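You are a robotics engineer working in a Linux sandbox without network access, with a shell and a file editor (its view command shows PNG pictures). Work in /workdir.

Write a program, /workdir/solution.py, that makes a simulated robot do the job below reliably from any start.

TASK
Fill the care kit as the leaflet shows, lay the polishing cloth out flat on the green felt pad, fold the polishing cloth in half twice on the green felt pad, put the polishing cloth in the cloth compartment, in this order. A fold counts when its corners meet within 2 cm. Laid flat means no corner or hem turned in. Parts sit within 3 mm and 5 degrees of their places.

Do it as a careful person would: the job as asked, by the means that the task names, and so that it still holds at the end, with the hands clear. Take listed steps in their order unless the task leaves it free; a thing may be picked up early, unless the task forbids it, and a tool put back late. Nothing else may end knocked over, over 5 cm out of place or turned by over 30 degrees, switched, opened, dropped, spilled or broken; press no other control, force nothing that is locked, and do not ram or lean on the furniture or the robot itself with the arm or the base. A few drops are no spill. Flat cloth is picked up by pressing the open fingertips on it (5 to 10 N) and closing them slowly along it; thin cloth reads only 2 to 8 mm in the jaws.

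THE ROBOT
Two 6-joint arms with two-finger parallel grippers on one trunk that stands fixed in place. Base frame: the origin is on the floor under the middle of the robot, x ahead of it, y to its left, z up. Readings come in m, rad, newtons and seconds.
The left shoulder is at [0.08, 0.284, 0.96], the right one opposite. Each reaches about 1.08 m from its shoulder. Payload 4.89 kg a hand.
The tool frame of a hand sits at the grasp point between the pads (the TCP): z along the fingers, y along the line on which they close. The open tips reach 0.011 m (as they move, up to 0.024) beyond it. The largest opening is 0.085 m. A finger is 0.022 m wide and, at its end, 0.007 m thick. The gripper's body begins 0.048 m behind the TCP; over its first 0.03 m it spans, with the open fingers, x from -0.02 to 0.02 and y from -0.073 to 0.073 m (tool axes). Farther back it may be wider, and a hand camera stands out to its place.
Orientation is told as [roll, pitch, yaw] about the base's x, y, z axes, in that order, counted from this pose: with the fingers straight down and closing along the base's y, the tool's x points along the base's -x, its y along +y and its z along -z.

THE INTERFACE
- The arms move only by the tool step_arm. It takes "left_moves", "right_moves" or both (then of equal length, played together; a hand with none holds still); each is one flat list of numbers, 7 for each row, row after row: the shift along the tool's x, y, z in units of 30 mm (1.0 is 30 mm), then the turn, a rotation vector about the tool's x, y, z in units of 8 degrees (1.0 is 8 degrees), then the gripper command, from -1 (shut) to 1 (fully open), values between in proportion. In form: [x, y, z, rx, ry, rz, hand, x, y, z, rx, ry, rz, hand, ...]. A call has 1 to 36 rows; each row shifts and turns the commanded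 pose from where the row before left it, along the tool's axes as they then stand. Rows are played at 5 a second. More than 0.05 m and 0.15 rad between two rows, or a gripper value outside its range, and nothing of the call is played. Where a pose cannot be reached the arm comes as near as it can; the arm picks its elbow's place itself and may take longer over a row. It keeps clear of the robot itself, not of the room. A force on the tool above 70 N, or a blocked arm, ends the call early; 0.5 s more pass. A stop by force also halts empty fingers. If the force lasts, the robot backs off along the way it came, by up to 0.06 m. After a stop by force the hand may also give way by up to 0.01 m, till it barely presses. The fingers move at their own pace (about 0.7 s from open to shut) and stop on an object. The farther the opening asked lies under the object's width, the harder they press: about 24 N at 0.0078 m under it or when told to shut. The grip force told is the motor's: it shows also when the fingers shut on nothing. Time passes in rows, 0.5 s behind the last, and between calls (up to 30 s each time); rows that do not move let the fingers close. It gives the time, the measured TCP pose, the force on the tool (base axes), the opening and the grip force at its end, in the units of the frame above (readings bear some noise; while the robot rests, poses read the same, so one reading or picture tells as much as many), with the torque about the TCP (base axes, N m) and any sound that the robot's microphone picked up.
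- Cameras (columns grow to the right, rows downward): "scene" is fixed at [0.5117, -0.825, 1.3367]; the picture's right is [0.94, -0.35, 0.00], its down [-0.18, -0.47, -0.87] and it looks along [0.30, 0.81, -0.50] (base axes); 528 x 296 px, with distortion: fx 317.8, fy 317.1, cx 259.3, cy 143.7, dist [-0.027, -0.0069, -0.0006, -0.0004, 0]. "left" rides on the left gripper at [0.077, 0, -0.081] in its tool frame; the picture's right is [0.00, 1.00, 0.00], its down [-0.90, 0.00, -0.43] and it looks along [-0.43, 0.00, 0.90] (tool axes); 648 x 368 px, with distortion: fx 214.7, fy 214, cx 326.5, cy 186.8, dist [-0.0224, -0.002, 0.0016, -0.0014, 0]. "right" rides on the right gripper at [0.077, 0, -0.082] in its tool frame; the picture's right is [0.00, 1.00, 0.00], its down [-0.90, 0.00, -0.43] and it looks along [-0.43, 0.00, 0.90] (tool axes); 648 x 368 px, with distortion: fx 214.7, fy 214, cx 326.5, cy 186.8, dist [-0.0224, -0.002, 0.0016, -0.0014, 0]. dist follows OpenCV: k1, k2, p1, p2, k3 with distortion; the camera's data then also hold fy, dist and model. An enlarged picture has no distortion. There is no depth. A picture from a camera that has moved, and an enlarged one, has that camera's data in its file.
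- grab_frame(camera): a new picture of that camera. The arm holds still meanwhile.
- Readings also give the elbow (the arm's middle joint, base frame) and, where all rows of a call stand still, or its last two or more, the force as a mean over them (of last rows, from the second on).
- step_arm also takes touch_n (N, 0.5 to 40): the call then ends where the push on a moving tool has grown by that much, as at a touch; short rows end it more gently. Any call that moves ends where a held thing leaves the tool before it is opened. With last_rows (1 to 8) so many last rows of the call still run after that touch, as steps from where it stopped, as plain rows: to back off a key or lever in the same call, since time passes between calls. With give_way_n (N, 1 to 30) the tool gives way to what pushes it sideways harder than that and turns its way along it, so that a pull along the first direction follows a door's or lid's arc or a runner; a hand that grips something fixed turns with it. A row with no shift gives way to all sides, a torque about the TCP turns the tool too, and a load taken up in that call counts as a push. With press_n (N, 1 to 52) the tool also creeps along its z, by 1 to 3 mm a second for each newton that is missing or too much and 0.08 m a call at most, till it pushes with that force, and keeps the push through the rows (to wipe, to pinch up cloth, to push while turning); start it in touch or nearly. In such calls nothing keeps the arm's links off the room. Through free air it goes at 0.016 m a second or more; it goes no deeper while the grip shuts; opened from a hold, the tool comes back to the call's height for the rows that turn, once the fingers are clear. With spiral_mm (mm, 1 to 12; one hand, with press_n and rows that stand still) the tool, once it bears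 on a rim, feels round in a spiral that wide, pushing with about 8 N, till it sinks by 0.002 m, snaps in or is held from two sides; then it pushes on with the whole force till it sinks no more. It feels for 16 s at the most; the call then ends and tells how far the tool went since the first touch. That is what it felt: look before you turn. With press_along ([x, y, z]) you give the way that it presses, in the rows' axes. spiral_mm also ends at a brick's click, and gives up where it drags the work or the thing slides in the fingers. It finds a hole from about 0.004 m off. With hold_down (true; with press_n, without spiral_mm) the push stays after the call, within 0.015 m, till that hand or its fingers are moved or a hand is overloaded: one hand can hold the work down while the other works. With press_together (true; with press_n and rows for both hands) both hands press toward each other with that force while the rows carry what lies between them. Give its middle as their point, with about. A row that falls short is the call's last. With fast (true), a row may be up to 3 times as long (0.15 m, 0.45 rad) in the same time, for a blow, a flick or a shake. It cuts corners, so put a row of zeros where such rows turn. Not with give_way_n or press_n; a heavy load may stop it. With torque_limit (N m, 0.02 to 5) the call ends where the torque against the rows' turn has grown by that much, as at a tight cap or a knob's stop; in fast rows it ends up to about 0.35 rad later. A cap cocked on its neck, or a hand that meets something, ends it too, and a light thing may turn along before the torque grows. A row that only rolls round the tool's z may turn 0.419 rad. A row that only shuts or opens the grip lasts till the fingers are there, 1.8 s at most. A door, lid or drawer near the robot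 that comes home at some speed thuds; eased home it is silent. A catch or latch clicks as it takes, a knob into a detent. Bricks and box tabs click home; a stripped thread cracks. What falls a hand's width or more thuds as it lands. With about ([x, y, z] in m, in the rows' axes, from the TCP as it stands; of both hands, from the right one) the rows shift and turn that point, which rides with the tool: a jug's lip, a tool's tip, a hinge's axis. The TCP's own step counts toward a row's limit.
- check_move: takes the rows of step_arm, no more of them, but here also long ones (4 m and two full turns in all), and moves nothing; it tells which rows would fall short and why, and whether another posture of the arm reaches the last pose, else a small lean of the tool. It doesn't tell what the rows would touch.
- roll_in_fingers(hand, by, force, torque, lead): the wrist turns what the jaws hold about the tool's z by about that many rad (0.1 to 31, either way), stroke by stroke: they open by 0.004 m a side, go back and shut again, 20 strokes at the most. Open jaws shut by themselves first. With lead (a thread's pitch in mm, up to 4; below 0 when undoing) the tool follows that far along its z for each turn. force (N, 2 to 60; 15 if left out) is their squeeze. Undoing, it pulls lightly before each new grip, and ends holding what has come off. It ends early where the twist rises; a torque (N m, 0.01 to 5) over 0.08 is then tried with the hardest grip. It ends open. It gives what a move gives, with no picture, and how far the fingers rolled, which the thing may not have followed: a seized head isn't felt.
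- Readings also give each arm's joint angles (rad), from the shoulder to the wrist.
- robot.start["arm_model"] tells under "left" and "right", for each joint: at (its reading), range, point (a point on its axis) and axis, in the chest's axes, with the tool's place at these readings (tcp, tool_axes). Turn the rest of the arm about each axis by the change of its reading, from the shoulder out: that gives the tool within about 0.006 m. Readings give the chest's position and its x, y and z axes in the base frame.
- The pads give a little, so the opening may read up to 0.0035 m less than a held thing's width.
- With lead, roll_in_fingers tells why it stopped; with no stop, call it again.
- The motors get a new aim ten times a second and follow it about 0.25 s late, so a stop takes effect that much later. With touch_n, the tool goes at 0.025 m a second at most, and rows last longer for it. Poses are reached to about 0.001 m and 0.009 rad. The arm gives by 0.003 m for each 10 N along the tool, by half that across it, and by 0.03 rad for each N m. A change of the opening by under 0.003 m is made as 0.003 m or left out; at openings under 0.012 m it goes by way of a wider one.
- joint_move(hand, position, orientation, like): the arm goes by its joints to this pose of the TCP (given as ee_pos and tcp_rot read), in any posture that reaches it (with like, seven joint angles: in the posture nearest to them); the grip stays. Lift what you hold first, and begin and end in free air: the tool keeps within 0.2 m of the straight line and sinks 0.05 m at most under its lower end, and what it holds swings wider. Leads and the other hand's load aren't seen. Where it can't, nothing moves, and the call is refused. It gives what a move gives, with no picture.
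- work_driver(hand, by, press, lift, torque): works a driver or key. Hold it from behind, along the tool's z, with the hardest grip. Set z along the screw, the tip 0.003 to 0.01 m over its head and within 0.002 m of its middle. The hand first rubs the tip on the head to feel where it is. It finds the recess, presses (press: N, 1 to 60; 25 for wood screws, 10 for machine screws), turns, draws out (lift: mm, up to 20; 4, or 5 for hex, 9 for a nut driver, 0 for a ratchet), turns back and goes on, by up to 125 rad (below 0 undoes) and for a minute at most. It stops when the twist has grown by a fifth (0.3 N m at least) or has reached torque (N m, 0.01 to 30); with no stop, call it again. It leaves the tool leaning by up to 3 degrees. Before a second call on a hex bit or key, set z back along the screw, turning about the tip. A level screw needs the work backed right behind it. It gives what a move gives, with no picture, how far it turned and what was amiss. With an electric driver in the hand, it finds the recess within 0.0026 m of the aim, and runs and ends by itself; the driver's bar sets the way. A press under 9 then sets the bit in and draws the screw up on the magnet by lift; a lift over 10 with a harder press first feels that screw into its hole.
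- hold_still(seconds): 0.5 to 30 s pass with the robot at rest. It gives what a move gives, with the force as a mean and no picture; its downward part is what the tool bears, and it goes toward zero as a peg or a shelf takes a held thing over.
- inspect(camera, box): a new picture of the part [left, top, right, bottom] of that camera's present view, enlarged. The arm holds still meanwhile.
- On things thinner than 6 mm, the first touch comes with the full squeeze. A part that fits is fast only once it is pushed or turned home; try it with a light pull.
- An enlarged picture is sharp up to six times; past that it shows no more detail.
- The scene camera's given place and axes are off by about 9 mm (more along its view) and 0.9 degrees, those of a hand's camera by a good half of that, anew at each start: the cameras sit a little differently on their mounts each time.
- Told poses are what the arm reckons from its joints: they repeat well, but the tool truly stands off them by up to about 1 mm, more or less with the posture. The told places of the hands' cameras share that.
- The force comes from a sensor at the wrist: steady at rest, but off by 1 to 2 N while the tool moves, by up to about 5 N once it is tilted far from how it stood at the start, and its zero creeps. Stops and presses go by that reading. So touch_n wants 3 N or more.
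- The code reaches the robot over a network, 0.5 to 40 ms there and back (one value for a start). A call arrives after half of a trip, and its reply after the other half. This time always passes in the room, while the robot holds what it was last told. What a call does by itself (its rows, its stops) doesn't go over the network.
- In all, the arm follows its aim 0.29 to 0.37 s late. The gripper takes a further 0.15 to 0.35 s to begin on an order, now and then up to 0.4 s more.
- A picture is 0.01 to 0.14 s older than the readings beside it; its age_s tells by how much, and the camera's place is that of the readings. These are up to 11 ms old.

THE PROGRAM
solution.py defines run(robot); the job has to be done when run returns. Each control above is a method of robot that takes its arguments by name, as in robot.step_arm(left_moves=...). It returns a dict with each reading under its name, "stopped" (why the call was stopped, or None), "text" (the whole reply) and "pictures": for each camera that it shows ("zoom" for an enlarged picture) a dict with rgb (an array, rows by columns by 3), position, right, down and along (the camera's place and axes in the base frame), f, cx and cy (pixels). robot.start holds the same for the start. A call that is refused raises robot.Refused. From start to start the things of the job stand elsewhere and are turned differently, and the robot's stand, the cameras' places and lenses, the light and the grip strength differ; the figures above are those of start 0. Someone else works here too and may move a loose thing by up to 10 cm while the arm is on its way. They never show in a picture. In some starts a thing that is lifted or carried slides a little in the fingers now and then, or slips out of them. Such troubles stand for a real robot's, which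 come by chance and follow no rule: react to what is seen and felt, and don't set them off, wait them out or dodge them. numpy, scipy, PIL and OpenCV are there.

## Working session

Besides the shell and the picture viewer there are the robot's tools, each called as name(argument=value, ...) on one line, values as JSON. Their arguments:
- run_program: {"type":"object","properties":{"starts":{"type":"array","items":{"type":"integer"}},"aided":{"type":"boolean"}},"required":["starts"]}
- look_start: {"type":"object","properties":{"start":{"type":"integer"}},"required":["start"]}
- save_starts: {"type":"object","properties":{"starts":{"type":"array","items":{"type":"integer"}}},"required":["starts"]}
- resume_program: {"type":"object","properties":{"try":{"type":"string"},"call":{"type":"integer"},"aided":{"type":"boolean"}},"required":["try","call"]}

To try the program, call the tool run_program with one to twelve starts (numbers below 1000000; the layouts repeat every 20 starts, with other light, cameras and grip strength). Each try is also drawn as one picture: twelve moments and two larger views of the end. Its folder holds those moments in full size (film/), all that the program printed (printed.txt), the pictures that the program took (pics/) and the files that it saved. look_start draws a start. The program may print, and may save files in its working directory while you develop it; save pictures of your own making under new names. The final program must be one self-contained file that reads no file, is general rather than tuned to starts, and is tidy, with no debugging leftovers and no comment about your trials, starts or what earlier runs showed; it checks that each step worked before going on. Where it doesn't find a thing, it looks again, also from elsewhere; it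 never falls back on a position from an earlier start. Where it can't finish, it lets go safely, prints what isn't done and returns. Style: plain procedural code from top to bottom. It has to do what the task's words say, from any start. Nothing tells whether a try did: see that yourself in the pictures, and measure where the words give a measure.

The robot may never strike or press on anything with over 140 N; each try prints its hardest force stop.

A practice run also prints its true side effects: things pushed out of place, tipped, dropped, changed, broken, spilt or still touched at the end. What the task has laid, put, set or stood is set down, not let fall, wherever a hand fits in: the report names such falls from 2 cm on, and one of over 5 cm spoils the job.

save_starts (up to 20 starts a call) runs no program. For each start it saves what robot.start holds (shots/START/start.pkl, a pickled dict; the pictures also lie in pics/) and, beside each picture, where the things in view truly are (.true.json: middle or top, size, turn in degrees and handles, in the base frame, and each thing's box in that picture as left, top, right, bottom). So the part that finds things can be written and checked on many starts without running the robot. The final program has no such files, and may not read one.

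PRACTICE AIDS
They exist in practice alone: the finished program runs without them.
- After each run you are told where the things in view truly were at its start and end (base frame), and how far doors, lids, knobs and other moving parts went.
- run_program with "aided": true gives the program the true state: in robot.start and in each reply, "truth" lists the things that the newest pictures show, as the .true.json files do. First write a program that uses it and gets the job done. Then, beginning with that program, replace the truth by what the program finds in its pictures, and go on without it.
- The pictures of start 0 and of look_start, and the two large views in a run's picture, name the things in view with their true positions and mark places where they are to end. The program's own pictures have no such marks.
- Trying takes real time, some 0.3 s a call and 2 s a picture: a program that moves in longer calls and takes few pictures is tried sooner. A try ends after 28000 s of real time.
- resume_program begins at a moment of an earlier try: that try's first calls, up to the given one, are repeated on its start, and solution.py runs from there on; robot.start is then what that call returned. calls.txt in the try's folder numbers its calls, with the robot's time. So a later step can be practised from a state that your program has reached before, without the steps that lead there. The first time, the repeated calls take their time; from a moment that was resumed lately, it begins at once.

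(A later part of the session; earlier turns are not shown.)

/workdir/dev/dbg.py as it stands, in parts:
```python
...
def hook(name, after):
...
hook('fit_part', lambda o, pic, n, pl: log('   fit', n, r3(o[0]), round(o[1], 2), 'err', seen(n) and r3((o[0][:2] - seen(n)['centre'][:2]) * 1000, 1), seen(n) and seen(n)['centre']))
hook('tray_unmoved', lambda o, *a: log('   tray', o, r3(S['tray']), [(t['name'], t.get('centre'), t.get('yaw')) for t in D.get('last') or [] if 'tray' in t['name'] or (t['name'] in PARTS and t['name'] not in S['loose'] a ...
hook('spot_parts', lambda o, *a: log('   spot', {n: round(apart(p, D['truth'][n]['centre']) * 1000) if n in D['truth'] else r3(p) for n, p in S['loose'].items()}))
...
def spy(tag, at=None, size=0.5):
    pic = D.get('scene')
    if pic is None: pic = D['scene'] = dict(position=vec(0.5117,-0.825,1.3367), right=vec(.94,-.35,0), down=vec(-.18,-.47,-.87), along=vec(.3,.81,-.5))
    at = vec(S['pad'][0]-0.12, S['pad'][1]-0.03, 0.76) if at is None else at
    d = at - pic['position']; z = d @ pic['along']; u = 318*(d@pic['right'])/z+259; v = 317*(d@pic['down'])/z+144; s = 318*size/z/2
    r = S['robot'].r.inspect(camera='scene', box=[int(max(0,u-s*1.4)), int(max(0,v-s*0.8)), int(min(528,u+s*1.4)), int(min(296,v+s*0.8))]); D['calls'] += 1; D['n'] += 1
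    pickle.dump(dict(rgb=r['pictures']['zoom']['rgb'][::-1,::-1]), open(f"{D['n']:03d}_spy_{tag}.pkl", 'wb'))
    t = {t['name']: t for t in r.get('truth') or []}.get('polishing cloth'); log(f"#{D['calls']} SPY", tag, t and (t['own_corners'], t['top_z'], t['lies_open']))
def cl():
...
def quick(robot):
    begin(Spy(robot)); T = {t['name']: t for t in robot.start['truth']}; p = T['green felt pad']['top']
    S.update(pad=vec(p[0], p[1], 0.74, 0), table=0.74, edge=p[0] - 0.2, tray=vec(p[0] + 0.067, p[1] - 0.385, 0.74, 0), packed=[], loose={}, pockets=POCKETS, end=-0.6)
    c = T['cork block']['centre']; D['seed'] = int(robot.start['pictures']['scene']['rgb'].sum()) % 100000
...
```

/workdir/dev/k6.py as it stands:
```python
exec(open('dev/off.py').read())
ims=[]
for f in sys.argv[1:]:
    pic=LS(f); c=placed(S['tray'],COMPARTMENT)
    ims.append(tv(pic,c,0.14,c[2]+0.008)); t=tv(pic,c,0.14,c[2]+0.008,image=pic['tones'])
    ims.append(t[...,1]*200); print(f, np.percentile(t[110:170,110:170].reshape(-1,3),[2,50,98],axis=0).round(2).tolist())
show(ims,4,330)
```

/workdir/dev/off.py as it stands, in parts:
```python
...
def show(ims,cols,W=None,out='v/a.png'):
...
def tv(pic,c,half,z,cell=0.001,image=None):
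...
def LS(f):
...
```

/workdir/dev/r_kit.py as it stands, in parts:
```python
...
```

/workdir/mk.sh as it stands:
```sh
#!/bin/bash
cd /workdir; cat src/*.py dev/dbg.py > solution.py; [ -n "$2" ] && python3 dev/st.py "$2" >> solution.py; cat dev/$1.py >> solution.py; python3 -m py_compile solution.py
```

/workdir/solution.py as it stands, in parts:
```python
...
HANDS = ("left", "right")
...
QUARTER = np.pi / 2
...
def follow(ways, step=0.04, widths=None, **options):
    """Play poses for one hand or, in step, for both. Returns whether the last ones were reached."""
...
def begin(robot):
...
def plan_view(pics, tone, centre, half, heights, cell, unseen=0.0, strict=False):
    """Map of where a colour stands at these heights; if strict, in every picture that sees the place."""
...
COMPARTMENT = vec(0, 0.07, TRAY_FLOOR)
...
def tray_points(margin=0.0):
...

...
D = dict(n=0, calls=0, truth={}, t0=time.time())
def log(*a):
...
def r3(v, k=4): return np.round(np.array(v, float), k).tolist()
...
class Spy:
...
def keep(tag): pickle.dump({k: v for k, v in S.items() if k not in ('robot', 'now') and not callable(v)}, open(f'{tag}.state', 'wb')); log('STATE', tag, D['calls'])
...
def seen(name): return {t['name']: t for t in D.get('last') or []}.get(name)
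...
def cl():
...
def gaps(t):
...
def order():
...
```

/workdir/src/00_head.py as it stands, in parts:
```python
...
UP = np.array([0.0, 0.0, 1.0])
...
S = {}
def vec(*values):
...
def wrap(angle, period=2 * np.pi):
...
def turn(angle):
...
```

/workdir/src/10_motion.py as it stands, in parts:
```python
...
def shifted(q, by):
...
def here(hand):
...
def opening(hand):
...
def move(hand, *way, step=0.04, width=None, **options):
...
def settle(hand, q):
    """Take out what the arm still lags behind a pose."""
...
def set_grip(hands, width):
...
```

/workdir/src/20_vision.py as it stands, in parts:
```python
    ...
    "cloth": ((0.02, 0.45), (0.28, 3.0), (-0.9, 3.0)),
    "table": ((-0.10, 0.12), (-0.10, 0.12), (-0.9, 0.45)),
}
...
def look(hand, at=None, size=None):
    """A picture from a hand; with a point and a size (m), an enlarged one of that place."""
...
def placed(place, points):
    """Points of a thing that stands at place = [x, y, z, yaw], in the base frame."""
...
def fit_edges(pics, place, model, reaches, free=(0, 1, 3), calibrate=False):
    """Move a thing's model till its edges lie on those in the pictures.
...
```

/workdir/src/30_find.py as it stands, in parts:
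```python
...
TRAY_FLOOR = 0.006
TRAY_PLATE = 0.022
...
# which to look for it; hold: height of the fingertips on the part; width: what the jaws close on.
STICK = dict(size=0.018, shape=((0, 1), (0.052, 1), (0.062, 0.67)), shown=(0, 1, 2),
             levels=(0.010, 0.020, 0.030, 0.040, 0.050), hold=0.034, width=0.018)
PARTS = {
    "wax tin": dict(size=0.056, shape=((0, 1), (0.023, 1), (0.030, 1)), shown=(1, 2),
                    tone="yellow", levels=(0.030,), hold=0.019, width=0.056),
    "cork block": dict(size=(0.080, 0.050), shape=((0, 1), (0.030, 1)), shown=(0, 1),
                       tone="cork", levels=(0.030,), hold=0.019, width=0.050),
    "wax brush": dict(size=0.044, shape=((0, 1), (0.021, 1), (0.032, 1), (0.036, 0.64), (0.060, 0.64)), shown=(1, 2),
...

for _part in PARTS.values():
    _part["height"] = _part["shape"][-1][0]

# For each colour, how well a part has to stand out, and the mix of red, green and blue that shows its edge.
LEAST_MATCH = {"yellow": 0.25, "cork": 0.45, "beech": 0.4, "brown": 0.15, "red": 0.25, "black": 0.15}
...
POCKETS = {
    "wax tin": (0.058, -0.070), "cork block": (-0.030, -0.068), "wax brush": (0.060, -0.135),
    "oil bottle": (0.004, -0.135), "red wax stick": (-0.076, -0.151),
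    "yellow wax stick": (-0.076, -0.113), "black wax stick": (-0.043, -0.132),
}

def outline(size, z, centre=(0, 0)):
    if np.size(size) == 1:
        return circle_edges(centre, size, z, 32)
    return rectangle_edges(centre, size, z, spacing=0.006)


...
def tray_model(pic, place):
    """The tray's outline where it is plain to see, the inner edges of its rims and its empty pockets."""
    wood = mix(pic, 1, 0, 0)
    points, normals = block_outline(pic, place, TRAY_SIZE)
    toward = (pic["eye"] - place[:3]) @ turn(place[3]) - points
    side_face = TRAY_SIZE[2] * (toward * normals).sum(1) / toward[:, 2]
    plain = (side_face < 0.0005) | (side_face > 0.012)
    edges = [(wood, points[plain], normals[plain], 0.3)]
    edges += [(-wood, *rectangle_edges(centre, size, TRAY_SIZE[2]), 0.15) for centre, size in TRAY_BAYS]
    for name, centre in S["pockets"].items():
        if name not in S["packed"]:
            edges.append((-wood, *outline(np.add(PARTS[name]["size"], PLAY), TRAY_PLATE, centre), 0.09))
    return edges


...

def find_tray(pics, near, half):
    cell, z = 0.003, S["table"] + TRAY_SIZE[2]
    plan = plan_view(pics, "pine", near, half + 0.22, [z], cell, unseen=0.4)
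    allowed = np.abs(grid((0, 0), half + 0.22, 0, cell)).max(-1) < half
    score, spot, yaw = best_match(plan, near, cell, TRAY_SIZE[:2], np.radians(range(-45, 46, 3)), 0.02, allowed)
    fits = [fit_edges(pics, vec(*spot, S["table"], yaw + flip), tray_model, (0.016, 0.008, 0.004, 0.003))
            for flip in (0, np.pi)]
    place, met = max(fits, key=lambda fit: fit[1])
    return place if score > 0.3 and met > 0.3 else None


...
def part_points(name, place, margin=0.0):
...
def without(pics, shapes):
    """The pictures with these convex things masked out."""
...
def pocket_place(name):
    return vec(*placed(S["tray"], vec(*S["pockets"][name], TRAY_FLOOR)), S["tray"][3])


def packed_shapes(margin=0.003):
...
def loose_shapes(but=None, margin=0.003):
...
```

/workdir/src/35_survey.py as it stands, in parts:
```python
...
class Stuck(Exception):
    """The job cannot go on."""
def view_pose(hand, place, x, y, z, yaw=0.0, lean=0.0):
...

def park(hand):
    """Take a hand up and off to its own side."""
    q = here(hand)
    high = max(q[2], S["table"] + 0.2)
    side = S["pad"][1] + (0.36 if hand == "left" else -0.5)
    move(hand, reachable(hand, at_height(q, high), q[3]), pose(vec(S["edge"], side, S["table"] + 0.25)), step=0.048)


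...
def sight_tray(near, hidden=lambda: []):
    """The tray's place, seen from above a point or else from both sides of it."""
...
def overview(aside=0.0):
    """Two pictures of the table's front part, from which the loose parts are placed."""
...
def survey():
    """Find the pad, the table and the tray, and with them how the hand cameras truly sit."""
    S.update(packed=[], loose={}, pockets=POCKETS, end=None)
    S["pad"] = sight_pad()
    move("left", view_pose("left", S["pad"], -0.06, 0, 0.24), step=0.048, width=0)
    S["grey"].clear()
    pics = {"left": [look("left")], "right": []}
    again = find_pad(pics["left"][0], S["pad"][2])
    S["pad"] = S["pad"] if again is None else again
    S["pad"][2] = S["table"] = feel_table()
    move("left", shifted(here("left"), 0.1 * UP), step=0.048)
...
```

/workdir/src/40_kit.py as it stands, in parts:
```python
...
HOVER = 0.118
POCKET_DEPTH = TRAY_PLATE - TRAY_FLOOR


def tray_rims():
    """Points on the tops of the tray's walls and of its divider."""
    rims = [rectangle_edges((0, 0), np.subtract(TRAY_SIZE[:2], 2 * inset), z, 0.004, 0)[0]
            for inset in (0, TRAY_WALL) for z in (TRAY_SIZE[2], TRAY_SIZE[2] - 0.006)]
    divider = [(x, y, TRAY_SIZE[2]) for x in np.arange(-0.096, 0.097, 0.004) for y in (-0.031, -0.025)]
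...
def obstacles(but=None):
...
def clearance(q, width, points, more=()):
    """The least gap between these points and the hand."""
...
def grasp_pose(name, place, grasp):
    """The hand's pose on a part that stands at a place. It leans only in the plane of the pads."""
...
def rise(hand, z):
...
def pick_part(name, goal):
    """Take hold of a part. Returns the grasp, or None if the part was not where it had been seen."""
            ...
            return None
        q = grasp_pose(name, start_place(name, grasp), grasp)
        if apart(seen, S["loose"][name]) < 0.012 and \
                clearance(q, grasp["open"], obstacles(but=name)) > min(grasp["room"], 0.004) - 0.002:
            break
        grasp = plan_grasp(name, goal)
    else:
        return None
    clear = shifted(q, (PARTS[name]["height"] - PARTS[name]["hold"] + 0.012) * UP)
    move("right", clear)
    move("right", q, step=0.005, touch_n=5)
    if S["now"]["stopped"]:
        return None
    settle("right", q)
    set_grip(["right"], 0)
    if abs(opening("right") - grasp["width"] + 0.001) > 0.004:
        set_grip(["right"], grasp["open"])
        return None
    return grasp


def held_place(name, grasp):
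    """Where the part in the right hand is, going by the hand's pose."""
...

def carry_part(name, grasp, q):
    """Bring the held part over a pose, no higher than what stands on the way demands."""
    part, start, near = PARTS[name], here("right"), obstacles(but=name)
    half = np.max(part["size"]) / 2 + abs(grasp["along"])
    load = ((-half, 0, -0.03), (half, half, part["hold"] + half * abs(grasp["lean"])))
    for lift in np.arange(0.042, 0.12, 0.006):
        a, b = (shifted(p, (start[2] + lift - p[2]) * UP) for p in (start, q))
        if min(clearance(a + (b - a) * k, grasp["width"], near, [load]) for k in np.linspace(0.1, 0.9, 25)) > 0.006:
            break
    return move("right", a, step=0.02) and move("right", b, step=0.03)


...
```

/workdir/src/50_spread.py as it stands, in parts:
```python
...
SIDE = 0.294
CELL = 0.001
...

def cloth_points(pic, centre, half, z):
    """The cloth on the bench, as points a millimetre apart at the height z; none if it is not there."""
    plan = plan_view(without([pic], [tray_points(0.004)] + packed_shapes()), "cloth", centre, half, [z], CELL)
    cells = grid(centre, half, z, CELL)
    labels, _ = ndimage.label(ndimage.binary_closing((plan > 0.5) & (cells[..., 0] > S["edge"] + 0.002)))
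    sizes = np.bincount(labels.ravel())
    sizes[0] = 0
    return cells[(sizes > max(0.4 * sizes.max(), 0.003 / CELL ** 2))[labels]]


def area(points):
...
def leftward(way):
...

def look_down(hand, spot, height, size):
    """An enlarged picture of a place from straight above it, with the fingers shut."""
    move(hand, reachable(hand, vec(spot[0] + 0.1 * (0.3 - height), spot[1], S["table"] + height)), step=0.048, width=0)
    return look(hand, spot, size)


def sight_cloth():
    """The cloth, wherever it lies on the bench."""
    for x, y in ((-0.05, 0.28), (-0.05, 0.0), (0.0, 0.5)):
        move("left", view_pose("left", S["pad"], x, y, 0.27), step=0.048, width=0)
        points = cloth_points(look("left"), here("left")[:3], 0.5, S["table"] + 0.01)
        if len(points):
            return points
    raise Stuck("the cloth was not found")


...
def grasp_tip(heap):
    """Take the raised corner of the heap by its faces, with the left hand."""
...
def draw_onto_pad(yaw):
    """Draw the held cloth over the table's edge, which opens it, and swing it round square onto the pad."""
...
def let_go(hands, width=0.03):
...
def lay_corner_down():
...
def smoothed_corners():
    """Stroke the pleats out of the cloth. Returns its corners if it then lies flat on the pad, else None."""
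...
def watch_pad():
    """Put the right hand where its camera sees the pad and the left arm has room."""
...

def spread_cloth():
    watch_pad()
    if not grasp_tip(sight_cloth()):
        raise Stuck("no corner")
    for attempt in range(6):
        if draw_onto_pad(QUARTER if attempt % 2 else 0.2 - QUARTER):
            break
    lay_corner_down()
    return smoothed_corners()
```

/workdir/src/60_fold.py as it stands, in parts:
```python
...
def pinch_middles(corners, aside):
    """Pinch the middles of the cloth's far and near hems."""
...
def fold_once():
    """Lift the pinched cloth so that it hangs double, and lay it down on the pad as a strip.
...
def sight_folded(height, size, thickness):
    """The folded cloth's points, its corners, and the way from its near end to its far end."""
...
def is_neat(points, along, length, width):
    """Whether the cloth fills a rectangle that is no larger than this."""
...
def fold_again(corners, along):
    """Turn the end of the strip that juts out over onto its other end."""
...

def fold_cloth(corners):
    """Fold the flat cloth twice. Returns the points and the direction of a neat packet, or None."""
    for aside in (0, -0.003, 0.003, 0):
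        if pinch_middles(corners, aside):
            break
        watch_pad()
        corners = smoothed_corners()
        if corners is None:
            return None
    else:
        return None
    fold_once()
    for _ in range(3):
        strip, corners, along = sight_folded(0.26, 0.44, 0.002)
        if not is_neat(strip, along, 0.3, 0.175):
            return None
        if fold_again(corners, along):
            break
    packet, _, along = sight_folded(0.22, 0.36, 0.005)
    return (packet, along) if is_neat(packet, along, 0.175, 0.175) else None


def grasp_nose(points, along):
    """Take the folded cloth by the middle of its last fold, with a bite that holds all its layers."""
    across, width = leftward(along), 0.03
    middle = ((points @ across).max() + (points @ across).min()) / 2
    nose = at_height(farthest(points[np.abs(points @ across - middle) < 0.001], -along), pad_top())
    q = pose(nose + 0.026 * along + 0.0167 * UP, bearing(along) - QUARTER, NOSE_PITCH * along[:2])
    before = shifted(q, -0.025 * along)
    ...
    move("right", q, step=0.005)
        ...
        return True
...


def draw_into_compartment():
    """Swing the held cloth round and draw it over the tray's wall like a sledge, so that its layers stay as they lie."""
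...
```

```bash
cd /workdir && python3 dev/k6.py 051_start41/018 051_start44/018 051_start49/018 055_start41/010 057_start41/004 061_start60/002 061_start63/002 061_start68/002
```

```text
051_start41/018 [[-0.04, -0.04, -0.34], [-0.01, -0.01, 0.05], [0.11, 0.26, 1.14]]
051_start44/018 [[0.19, 1.03, 1.02], [0.2, 1.07, 1.08], [0.2, 1.11, 1.14]]
051_start49/018 [[0.19, 1.02, 0.99], [0.2, 1.05, 1.05], [0.21, 1.09, 1.11]]
055_start41/010 [[0.18, 1.01, 0.91], [0.19, 1.04, 1.09], [0.21, 1.1, 1.16]]
057_start41/004 [[0.18, 1.01, 0.99], [0.19, 1.04, 1.07], [0.2, 1.07, 1.15]]
061_start60/002 [[0.03, 0.12, -0.59], [0.04, 0.16, 1.09], [0.13, 0.23, 1.11]]
061_start63/002 [[-0.0, 0.04, -0.71], [0.05, 0.12, 0.83], [0.15, 0.22, 1.01]]
061_start68/002 [[0.06, 0.07, -0.47], [0.08, 0.14, 0.87], [0.08, 0.14, 0.88]]
```

View /workdir/v/a.png

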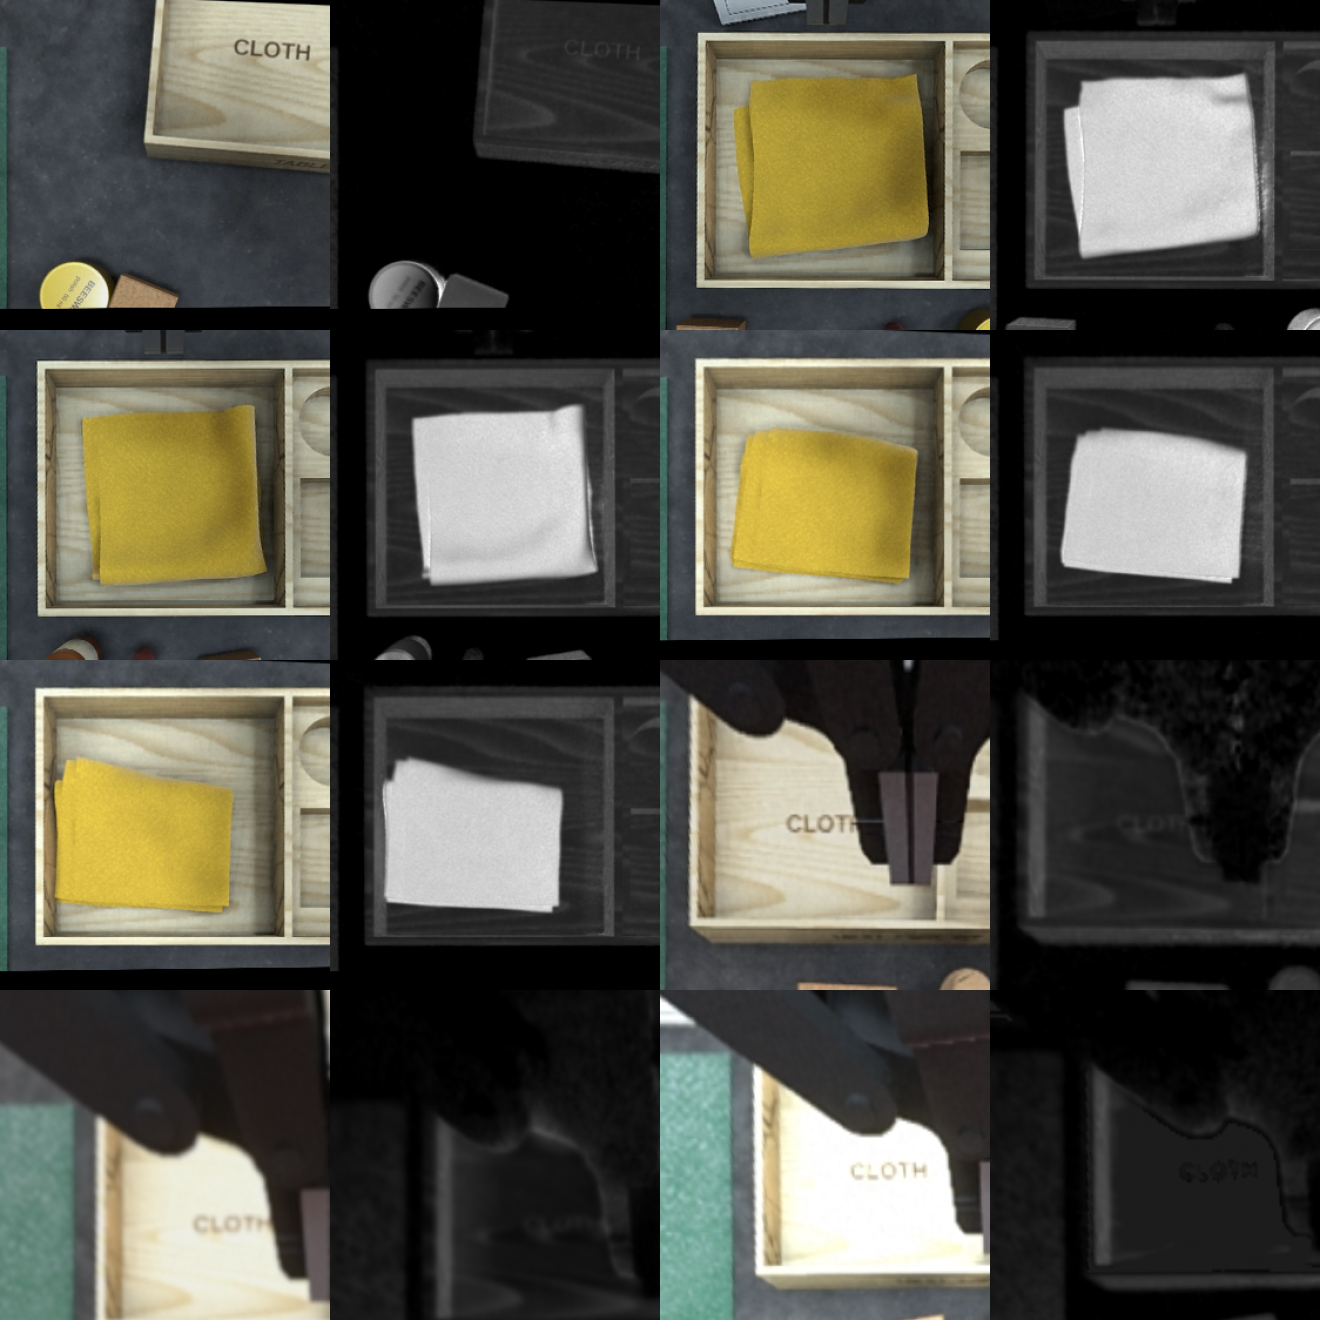

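```bash
cd /workdir && cp -r src dev/src_061 && python3 - <<'E'
import re
def sub(f, a, b):
    s=open(f).read(); assert s.count(a)==1,(f,a,s.count(a)); open(f,'w').write(s.replace(a,b))
# parts: height in the table
sub('src/30_find.py','''STICK = dict(size=0.018, shape=((0, 1), (0.052, 1), (0.062, 0.67)), shown=(0, 1, 2),''','''STICK = dict(size=0.018, shape=((0, 1), (0.052, 1), (0.062, 0.67)), shown=(0, 1, 2),''')
sub('src/30_find.py','''for _part in PARTS.values():
    _part["height"] = _part["shape"][-1][0]

''','')
sub('src/30_find.py','''def outline(size, z, centre=(0, 0)):''','''def height_of(name):
    return PARTS[name]["shape"][-1][0]


def outline(size, z, centre=(0, 0)):''')
sub('src/30_find.py','''    for name, centre in S["pockets"].items():''','''    for name, centre in POCKETS.items():''')
sub('src/30_find.py','''vec(*S["pockets"][name], TRAY_FLOOR)''','''vec(*POCKETS[name], TRAY_FLOOR)''')
sub('src/35_survey.py','''pockets=POCKETS, end=None)''','''tray=None, end=None)''')
sub('src/30_find.py','''def find_tray(pics, near, half):
    cell, z''','''def find_tray(pics, near, half):
    """The tray's place near a point. Which end has the pockets is told while they are empty, and then kept."""
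    cell, z''')
sub('src/30_find.py','''    fits = [fit_edges(pics, vec(*spot, S["table"], yaw + flip), tray_model, (0.016, 0.008, 0.004, 0.003))
            for flip in (0, np.pi)]
    place, met = max(fits, key=lambda fit: fit[1])
    return place if score > 0.3 and met > 0.3 else None
''','''    yaws = [yaw, yaw + np.pi] if S["tray"] is None else [S["tray"][3] + wrap(yaw - S["tray"][3], np.pi)]
    fits = [fit_edges(pics, vec(*spot, S["table"], yaw), tray_model, (0.016, 0.008, 0.004, 0.003)) for yaw in yaws]
    place, met = max(fits, key=lambda fit: fit[1])
    return place if score > 0.15 and met > (0.3 if S["tray"] is None else 0.5) else None
''')
s=open('src/40_kit.py').read()
s=s.replace('PARTS[name]["height"]','height_of(name)')
s=s[:s.index('def carry_part')]
s=s.replace('''POCKET_DEPTH = TRAY_PLATE - TRAY_FLOOR
''','''POCKET_DEPTH = TRAY_PLATE - TRAY_FLOOR

# Where a pocket is felt for, in steps along the pads (the way in which a part can slide) and across them.
PROBE_STEP = 0.0015
PROBES = ((0, 0), (1, 0), (-1, 0), (0, 1), (0, -1), (1, 1), (-1, -1), (1, -1), (-1, 1),
          (2, 0), (-2, 0), (0, 2), (0, -2), (3, 0), (-3, 0), (4, 0), (-4, 0))
''')
s+='''def holds_part(grasp):
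    return abs(opening("right") - grasp["width"] + 0.001) < 0.004


def seat_pose(name, grasp):
    return grasp_pose(name, pocket_place(name) + (0, 0, 0, grasp["end"]), grasp)


def carry_part(name, grasp, q):
    """Bring the held part over a pose, no higher than what stands on the way demands."""
    part, start, near = PARTS[name], here("right"), obstacles(but=name)
    half = np.max(part["size"]) / 2 + abs(grasp["along"])
    load = ((-half, 0, -0.03), (half, half, part["hold"] + half * abs(grasp["lean"])))
    for z in grasp_pose(name, vec(0, 0, S["table"], 0), grasp)[2] + np.arange(0.042, 0.12, 0.006):
        a, b = shifted(start, max(z - start[2], 0) * UP), shifted(q, (z - q[2]) * UP)
        if min(clearance(a + (b - a) * k, grasp["width"], near, [load]) for k in np.linspace(0.1, 0.9, 25)) > 0.006:
            break
    return move("right", a, step=0.02) and move("right", b, step=0.03) and holds_part(grasp)


def track_tray(pic, hidden=()):
    """Follow the tray, which lies loose, in a picture. False if it is no longer close to its place."""
    masked = without([pic], packed_shapes() + loose_shapes() + list(hidden))
    place, met = fit_edges(masked, S["tray"], tray_model, (0.008, 0.004, 0.002))
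    if met > 0.6:
        S["tray"] = place
    return met > 0.6


def lower_onto(q, above):
    """Go straight down on a pose till the hand or its load touches. Returns how far short of it that is."""
    start = shifted(q, above * UP)
    move("right", start, step=0.02)
    settle("right", start)
    move("right", shifted(q, -0.003 * UP), step=0.003, touch_n=4)
    return here("right")[2] - q[2]


def seat_part(name, grasp, probes):
    """Lower the held part into its pocket; where it lands on the rim, try again close by."""
    seat = seat_pose(name, grasp)
    for along, across in probes:
        q = shifted(seat, PROBE_STEP * turn(seat[3]) @ vec(along, across, 0))
        short = lower_onto(q, max(here("right")[2] - seat[2], POCKET_DEPTH + 0.005))
        if 0.003 < short < 0.8 * POCKET_DEPTH:
            move("right", shifted(here("right"), -(short + 0.002) * UP), step=0.003, touch_n=9)
        if not holds_part(grasp):
            return False
        if here("right")[2] - seat[2] < 0.6 * POCKET_DEPTH:
            return True
        move("right", shifted(here("right"), 0.005 * UP))
    return False


def pack_part(name):
    """Take a part to its pocket. If it will not go in, it is set down again where it stood."""
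    grasp = pick_part(name, pocket_place(name))
    if grasp is None:
        return False
    back = here("right")
    del S["loose"][name]

    def in_hand():
        return [part_points(name, held_place(name, grasp), 0.006)]

    for probes in (PROBES[:5], PROBES[:9], PROBES):
        if not carry_part(name, grasp, seat_pose(name, grasp)):
            break
        if not track_tray(look("right", pocket_place(name)[:3], 0.26), in_hand()):
            S["tray"] = sight_tray(S["tray"][:3], in_hand)
        elif seat_part(name, grasp, probes):
            S["packed"].append(name)
            break
    if name not in S["packed"] and holds_part(grasp) and carry_part(name, grasp, back):
        lower_onto(back, 0.02)
    set_grip(["right"], grasp["width"] + 0.005)
    return name in S["packed"]


def empty_pockets():
    """Look at the tray. Returns the packed parts that are not to be seen in their pockets."""
    move("right", view_pose("right", S["tray"], -0.02, -0.1, 0.15), step=0.048, width=0)
    pic = look("right", placed(S["tray"], vec(0, -0.1, TRAY_PLATE)), 0.28)
    if not track_tray(pic):
        S["tray"] = sight_tray(S["tray"][:3])
    return []


def fill_kit():
    overview()
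    for name in PARTS:
        for attempt in range(4):
            if attempt or name not in S["loose"]:
                S["tray"] = sight_tray(S["tray"][:3])
                overview((0, 0, 0.06, -0.06)[attempt])
            done = name in S["loose"] and pack_part(name)
            rise("right", S["table"] + HOVER)
            if done:
                break
        else:
            raise Stuck(f"the {name} could not be packed")
    empty_pockets()
'''
s=s.replace('''    if abs(opening("right") - grasp["width"] + 0.001) > 0.004:''','''    if not holds_part(grasp):''')
open('src/40_kit.py','w').write(s)
sub('src/20_vision.py','''    "table":''','''    "cloth on pine": ((-0.05, 0.45), (0.48, 3.0), (-0.9, 3.0)),
    "table":''')
sub('dev/dbg.py',"hook('tray_unmoved'","hook('track_tray'")
sub('dev/dbg.py',"pockets=POCKETS, ","")
E
grep -n "height\"\]" src/*.py dev/r_kit.py; grep -n "CAMERA_BOX\|TOUCH_GAP" src/*.py | head
```

```text
src/35_survey.py:3:TOUCH_GAP = 0.0016
src/35_survey.py:40:    return here("left")[2] - PAD_SIZE[2] - TOUCH_GAP
src/40_kit.py:3:CAMERA_BOX = ((0.02, 0.0, -0.14), (0.10, 0.035, -0.09))
src/40_kit.py:30:    for low, high in (*finger_boxes(width), CAMERA_BOX, *more):
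```

```bash
cd /workdir && python3 - <<'E'
import re
def sub(f, a, b):
    s=open(f).read(); assert s.count(a)==1,(f,a,s.count(a)); open(f,'w').write(s.replace(a,b))
sub('src/40_kit.py','''    seat = seat_pose(name, grasp)
    for along, across in probes:
        q = shifted(seat, PROBE_STEP * turn(seat[3]) @ vec(along, across, 0))
        short = lower_onto(q, max(here("right")[2] - seat[2], POCKET_DEPTH + 0.005))
''','''    seat, short = seat_pose(name, grasp), POCKET_DEPTH + 0.004
    for along, across in probes:
        short = lower_onto(shifted(seat, PROBE_STEP * turn(seat[3]) @ vec(along, across, 0)), short + 0.005)
''')
sub('src/40_kit.py','''def empty_pockets():
    """Look at the tray. Returns the packed parts that are not to be seen in their pockets."""
    move("right", view_pose("right", S["tray"], -0.02, -0.1, 0.15), step=0.048, width=0)
    pic = look("right", placed(S["tray"], vec(0, -0.1, TRAY_PLATE)), 0.28)
    if not track_tray(pic):
        S["tray"] = sight_tray(S["tray"][:3])
    return []
''','''def view_tray(y):
    """A picture from above a point on the tray's middle line, with the tray's place brought up to date."""
    for _ in range(2):
        pic = look_down("right", placed(S["tray"], vec(0, y, TRAY_PLATE)), 0.19, 0.34)
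        if track_tray(pic):
            break
        S["tray"] = sight_tray(S["tray"][:3])
    return pic


def empty_pockets():
    pic = view_tray(-0.1)
    return []
''')
s=open('src/50_spread.py').read()
a=s.index('def look_down'); b=s.index('def sight_cloth')
ld=s[a:b]; s=s[:a]+s[b:]
s=s.replace('''def cloth_points(pic, centre, half, z):
    """The cloth on the bench, as points a millimetre apart at the height z; none if it is not there."""
    plan = plan_view(without([pic], [tray_points(0.004)] + packed_shapes()), "cloth", centre, half, [z], CELL)
''','''def cloth_points(pic, centre, half, z, in_tray=False):
    """The cloth as points a millimetre apart at the height z; none if it is not there."""
    pics = without([pic], packed_shapes() + ([] if in_tray else [tray_points(0.004)]))
    plan = plan_view(pics, "cloth on pine" if in_tray else "cloth", centre, half, [z], CELL)
''')
s=s[:s.index('def spread_cloth')]+'''def spread_cloth():
    """Lay the heap out flat on the pad. Returns the cloth's corners."""
    watch_pad()
    for _ in range(4):
        if grasp_tip(sight_cloth()):
            break
        let_go(["left"])
    else:
        raise Stuck("no corner of the cloth could be taken")
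    for attempt in range(6):
        if draw_onto_pad(QUARTER if attempt % 2 else 0.2 - QUARTER):
            break
    else:
        raise Stuck("the cloth did not open")
    lay_corner_down()
    corners = smoothed_corners()
    if corners is None:
        raise Stuck("the cloth does not lie flat")
    return corners
'''
open('src/50_spread.py','w').write(s)
sub('src/35_survey.py','def park(hand):',ld+'def park(hand):')
s=open('src/60_fold.py').read()
s=re.sub(r"\n *log\(.*","",s)
a=s.index('def fold_cloth'); b=s.index('def grasp_nose')
s=s[:a]+'''def fold_cloth(corners):
    """Fold the flat cloth twice. Returns the packet's points and its direction."""
    for aside in (0, -0.003, 0.003, 0):
        if pinch_middles(corners, aside):
            break
        watch_pad()
        corners = smoothed_corners()
        if corners is None:
            raise Stuck("the cloth no longer lies flat")
    else:
        raise Stuck("the cloth could not be pinched")
    fold_once()
    for _ in range(3):
        strip, corners, along = sight_folded(0.26, 0.44, 0.002)
        if not is_neat(strip, along, 0.3, 0.175):
            raise Stuck("the first fold is not neat")
        if fold_again(corners, along):
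            break
    packet, _, along = sight_folded(0.22, 0.36, 0.005)
    if not is_neat(packet, along, 0.175, 0.175):
        raise Stuck("the second fold is not neat")
    return packet, along


'''+s[b:]+'''

def lies_in_compartment():
    pic = view_tray(COMPARTMENT[1])
    floor = placed(S["tray"], COMPARTMENT)
    points = cloth_points(pic, floor, 0.16, floor[2] + 0.008, in_tray=True)
    return area(points) > 0.6 * (SIDE / 2) ** 2 and np.abs((points - floor) @ turn(S["tray"][3]))[:, :2].max() < 0.098


def stow_cloth(packet, along):
    for attempt in range(3):
        if attempt:
            packet, _, along = sight_folded(0.22, 0.36, 0.005)
            if not is_neat(packet, along, 0.175, 0.175):
                raise Stuck("the folded cloth has come apart")
        park("left")
        view_tray(COMPARTMENT[1])
        if grasp_nose(packet, along):
            break
    else:
        raise Stuck("the folded cloth could not be taken")
    draw_into_compartment()
    if not lies_in_compartment():
        raise Stuck("the cloth does not lie within its compartment")
'''
open('src/60_fold.py','w').write(s)
open('src/70_run.py','w').write('''

# ---------------------------------------------------------------- the job

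def leave():
    """Set down on the pad whatever the hands still hold, and take them clear."""
    holding = [hand for hand in HANDS if S["grip"][hand] == 0 and opening(hand) > 0.0007]
    if holding:
        start = np.mean([here(hand)[:3] for hand in holding], 0)
        over = placed(S["pad"], vec(-0.06, 0, 0.3))
        follow({hand: [shifted(here(hand), (over[2] - start[2]) * UP), shifted(here(hand), over - start)] for hand in holding})
        follow({hand: [shifted(here(hand), -0.28 * UP)] for hand in holding}, 0.005, touch_n=4)
        let_go(holding, max(opening(hand) for hand in holding) + 0.02)
    for hand in HANDS:
        park(hand)


def run(robot):
    begin(robot)
    to_do = ["fill the care kit", "lay the cloth out flat", "fold the cloth twice", "put the cloth in its compartment"]
    try:
        survey()
        fill_kit()
        to_do.pop(0)
        corners = spread_cloth()
        to_do.pop(0)
        packet, along = fold_cloth(corners)
        to_do.pop(0)
        stow_cloth(packet, along)
        print("The job is done.")
    except (Stuck, robot.Refused) as reason:
        print(f"Stopped, as {reason}. Not done: {'; '.join(to_do)}.")
    if "edge" in S:
        leave()
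''')
open('dev/r_full.py','w').write('''
def _held(name, grasp):
    t = seen(name)
    if t:
        e = (vec(*t['centre']) - held_place(name, grasp)[:3] - height_of(name) / 2 * UP) * 1000
        log('   held', name, r3(e, 1), t.get('yaw'))
        if np.abs(e).max() > 3: log('   ! held', name, r3(e, 1))
_seat = seat_part
def seat_part(name, grasp, probes):
    _held(name, grasp); D['probes'] = 0; ok = _seat(name, grasp, probes)
    D.setdefault('pr', []).append(D['probes'])
    if not ok: log('   ! seat failed', name)
    return ok
hook('lower_onto', lambda o, *a: D.update(probes=D.get('probes', 0) + 1))
hook('sight_tray', lambda o, *a: S['packed'] and log('   ! sight_tray', r3(o)))
def _kit(o):
    keep('kit'); T = D['truth']; tr = T['care kit tray']; place = vec(*tr['centre'][:2], 0.74, np.radians(tr['yaw'] + 90))
    e = {n: np.linalg.norm(vec(*T[n]['centre']) - placed(place, vec(*POCKETS[n], TRAY_FLOOR + height_of(n) / 2))) for n in PARTS}
    log('   = kit', round(S['now']['t']), 'probes', ''.join(map(str, D.get('pr', []))), 'worst', round(max(e.values()) * 1000))
hook('fill_kit', _kit)
hook('draw_onto_pad', lambda o, *a: D.update(draws=D.get('draws', 0) + 1))
hook('stroke', lambda o, *a: D.update(strokes=D.get('strokes', 0) + 1))
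def _flat(o):
    if seen('polishing cloth'): order()
    keep('flat'); log('   = flat', o is not None, 'draws', D.get('draws'), 'strokes', D.get('strokes'), cl() and (cl()[1:], gaps(seen('polishing cloth'))))
hook('smoothed_corners', _flat)
hook('pinch', lambda o, p: log('   = pinch', o, [opening(h) for h in p]))
hook('grasp_hem', lambda o, *a: log('   = hem', o, [opening(h) for h in HANDS]))
hook('grasp_nose', lambda o, *a: log('   = nose', o, opening('right')))
def _neat(o, points, along, length, width):
    sides = (np.ptp(points @ along), np.ptp(points @ leftward(along))); tag = 'strip' if length > 0.2 else 'packet'
    keep(tag); log('   =', tag, o, r3(sides, 3), round(area(points) / np.prod(sides), 3), seen('polishing cloth') and short())
hook('is_neat', _neat)
hook('lies_in_compartment', lambda o: log('   = end', o, seen('polishing cloth') and short()))
def report():
    for l in open('log.txt'):
        l = l.rstrip()
        if l.startswith(('   !', '   =', 'hook')): print(l.strip()[:150].replace('np.float64', ''))
        elif 'stopped in' in l and 'as was asked' not in l or 'left the tool' in l or ('TOUCH' in l or 'as was asked' in l) and ('pick_part' in l or 'drag' in l): print('!', l[:45], l[l.find(' w='):][:70])
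    print(round(S['now']['t']), round(time.time() - D['t0']))
_run = run
def run(robot):
    try: _run(Spy(robot))
    finally: report()
''')
E
./mk.sh r_full; python3 -m pyflakes solution.py 2>/dev/null | head; tail -c 300 src/60_fold.py; tail -c 200 src/40_kit.py | cat -A | tail -4; head -c 100 src/50_spread.py | cat -A | head -3
```

```text
k("left")
        view_tray(COMPARTMENT[1])
        if grasp_nose(packet, along):
            break
    else:
        raise Stuck("the folded cloth could not be taken")
    draw_into_compartment()
    if not lies_in_compartment():
        raise Stuck("the cloth does not lie within its compartment")
                break$
        else:$
            raise Stuck(f"the {name} could not be packed")$
    empty_pockets()$
# ---------------------------------------------------------------- laying the cloth out$
$
SIDE = 0.29
```

run_program(starts=[80,83], aided=true)

```text
start 80: the program ran to its end; ended at 349 s after 193 calls; force stops 0; side effects: none; picture: runs/062_start80/film.png
truly, at the start (base frame, m): cork block middle [0.742, -0.123, 0.755], turned 178.0 degrees; wax tin middle [0.687, -0.008, 0.756], turned -85.0 degrees; wax brush middle [0.757, -0.22, 0.77], turned -63.0 degrees; oil bottle middle [0.757, -0.307, 0.786], turned -105.0 degrees; yellow wax stick middle [0.7, -0.277, 0.771], turned -88.0 degrees; red wax stick middle [0.686, -0.15, 0.771], turned 168.0 degrees; black wax stick middle [0.776, -0.425, 0.771], turned 149.0 degrees; polishing cloth middle [0.948, 0.533, 0.757], its own corners [[0.846, 0.575, 0.741], [0.845, 0.498, 0.75], [1.034, 0.529, 0.741], [0.968, 0.628, 0.742]], 30% lying open; green felt pad top [0.845, 0.215, 0.743], turned -90.0 degrees; cloth compartment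 top [0.912, -0.1, 0.746], turned -90.0 degrees
truly, at the end (base frame, m): cork block middle [0.882, -0.237, 0.761], turned 90.0 degrees; wax tin middle [0.969, -0.239, 0.762], turned -84.0 degrees; wax brush middle [0.971, -0.302, 0.776], turned -63.0 degrees; oil bottle middle [0.915, -0.302, 0.792], turned -104.0 degrees; yellow wax stick middle [0.835, -0.28, 0.777], turned -88.0 degrees; red wax stick middle [0.835, -0.318, 0.777], turned 168.0 degrees; black wax stick middle [0.869, -0.299, 0.777], turned 149.0 degrees; polishing cloth middle [0.916, -0.089, 0.749], its own corners [[0.858, -0.009, 0.748], [0.862, -0.011, 0.747], [0.826, -0.041, 0.747], [0.862, -0.004, 0.749]], 28% lying open; green felt pad top [0.845, 0.215, 0.743], turned -90.0 degrees; cloth compartment top [0.912, -0.098, 0.746], turned -90.0 degrees; care kit tray middle [0.912, -0.168, 0.757], turned -90.0 degrees
The job is done.
= kit 172 probes 1213111 worst 2
= flat True draws 1 strokes 3 ((0.753, 0.99), [291, 292, 294, 295, 414, 416])
= pinch True [0.0021, 0.0021]
= strip True [0.271, 0.154] 0.952 [[1, 6, 0], [-4, 0, 5], [-290, -5, -18], 'max', 6]
= hem True [0.0021, 0.0021]
= packet True [0.153, 0.153] 0.937 [[-1, 6, 0], [4, -1, -2], [8, 0, 1], 'max', 12]
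= nose True 0.0021
hook cloth_points TypeError("<lambda>() got an unexpected keyword argument 'in_tray'")
= end True [[-4, 2, 1], [36, 37, 2], [-16, -12, 0], 'max', 52]
349 469

start 83: the program ran to its end; ended at 347 s after 199 calls; force stops 0; side effects: none; picture: runs/062_start83/film.png
truly, at the start (base frame, m): cork block middle [0.653, -0.134, 0.755], turned -90.0 degrees; wax tin middle [0.653, -0.056, 0.756], turned 169.0 degrees; wax brush middle [0.694, -0.377, 0.77], turned 8.0 degrees; oil bottle middle [0.668, -0.221, 0.786], turned -110.0 degrees; yellow wax stick middle [0.636, -0.363, 0.771], turned -131.0 degrees; red wax stick middle [0.735, -0.537, 0.771], turned -172.0 degrees; black wax stick middle [0.673, -0.459, 0.771], turned -133.0 degrees; polishing cloth middle [0.787, 0.511, 0.757], its own corners [[0.694, 0.546, 0.741], [0.695, 0.467, 0.749], [0.872, 0.515, 0.741], [0.86, 0.607, 0.743]], 28% lying open; green felt pad top [0.795, 0.165, 0.743], turned -90.0 degrees; cloth compartment top [0.862, -0.15, 0.746], turned -90.0 degrees; care kit tray middle [0.862, -0.22, 0.757], turned -90.0 degrees
truly, at the end (base frame, m): cork block middle [0.832, -0.287, 0.761], turned -89.0 degrees; wax tin middle [0.92, -0.287, 0.762], turned 169.0 degrees; wax brush middle [0.921, -0.353, 0.776], turned 8.0 degrees; oil bottle middle [0.865, -0.353, 0.792], turned -110.0 degrees; yellow wax stick middle [0.786, -0.33, 0.777], turned -131.0 degrees; red wax stick middle [0.785, -0.369, 0.777], turned -172.0 degrees; black wax stick middle [0.819, -0.349, 0.777], turned -132.0 degrees; polishing cloth middle [0.874, -0.135, 0.751], its own corners [[0.812, -0.06, 0.748], [0.816, -0.064, 0.747], [0.802, -0.069,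 0.751], [0.827, -0.054, 0.772]], 27% lying open; green felt pad top [0.795, 0.165, 0.743], turned -90.0 degrees; cloth compartment top [0.862, -0.149, 0.746], turned -90.0 degrees; care kit tray middle [0.862, -0.219, 0.757], turned -90.0 degrees
Stopped, as the cloth does not lie within its compartment. Not done: put the cloth in its compartment.
! seat failed black wax stick
= kit 172 probes 11111151 worst 2
= flat True draws 1 strokes 3 ((0.751, 0.99), [290, 294, 295, 297, 414, 418])
= pinch True [0.0019, 0.0019]
= strip True [0.266, 0.152] 0.975 [[-1, 6, 2], [-6, -1, 4], [-288, -2, -21], 'max', 7]
= hem True [0.0019, 0.0023]
= packet True [0.155, 0.154] 0.915 [[-3, 6, 1], [29, -12, -3], [9, -2, 1], 'max', 32]
= nose True 0.0019
hook cloth_points TypeError("<lambda>() got an unexpected keyword argument 'in_tray'")
= end False [[-4, 4, 1], [25, 15, 21], [0, 0, 14], 'max', 36]
347 469
```

```bash
cd /workdir && ls runs/062_start80/*.pkl | tail -12 | xargs -n1 basename | tr '\n' ' '; ls runs/062_start83/*.pkl | tail -9 | xargs -n1 basename | tr '\n' ' '; cat > dev/tvs.py <<'E'
# plan views of cloth pictures: tvs.py cols half glob...
exec(open('dev/off.py').read())
ims=[]; half=float(sys.argv[2])
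for g in sys.argv[3:]:
    for f in sorted(glob.glob('runs/'+g+'*.pkl')):
        pic=LS(f[5:-4]); t=pic['T'].get('polishing cloth')
        c=vec(*t['centre']) if t else vec(S['pad'][0]-0.03,S['pad'][1],0)
        im=tv(pic,c,half,0.748,cell=half/200)
        if t:
            for k,p in enumerate(t['own_corners']):
                cv2.circle(im,(int(200-(p[1]-c[1])/half*200),int(200-(p[0]-c[0])/half*200)),3,((255,0,0),(0,0,255),(0,255,255),(255,0,255))[k],-1)
        cv2.putText(im,f[5:-4].replace('_start',' ')[:22],(3,12),0,0.45,(255,255,255)); ims.append(im)
show(ims,int(sys.argv[1]),min(400,1500//int(sys.argv[1])))
E
n=$(ls runs/062_start80/*.pkl | wc -l); echo $n
```

```text
026_sight_cloth.pkl 027_look_down.pkl 028_wing_spans.pkl 029_look_down.pkl 030_look_down.pkl 031_far_hem.pkl 032_far_hem.pkl 033_look_down.pkl 034_far_hem.pkl 035_look_down.pkl 036_look_down.pkl 037_look_down.pkl 030_look_down.pkl 031_look_down.pkl 032_far_hem.pkl 033_far_hem.pkl 034_look_down.pkl 035_far_hem.pkl 036_look_down.pkl 037_look_down.pkl 038_look_down.pkl 37
```

```bash
cd /workdir && python3 dev/tvs.py 4 0.17 '062_start80/03[0357]' '062_start83/03[1468]'
```

```text
(no output)
```

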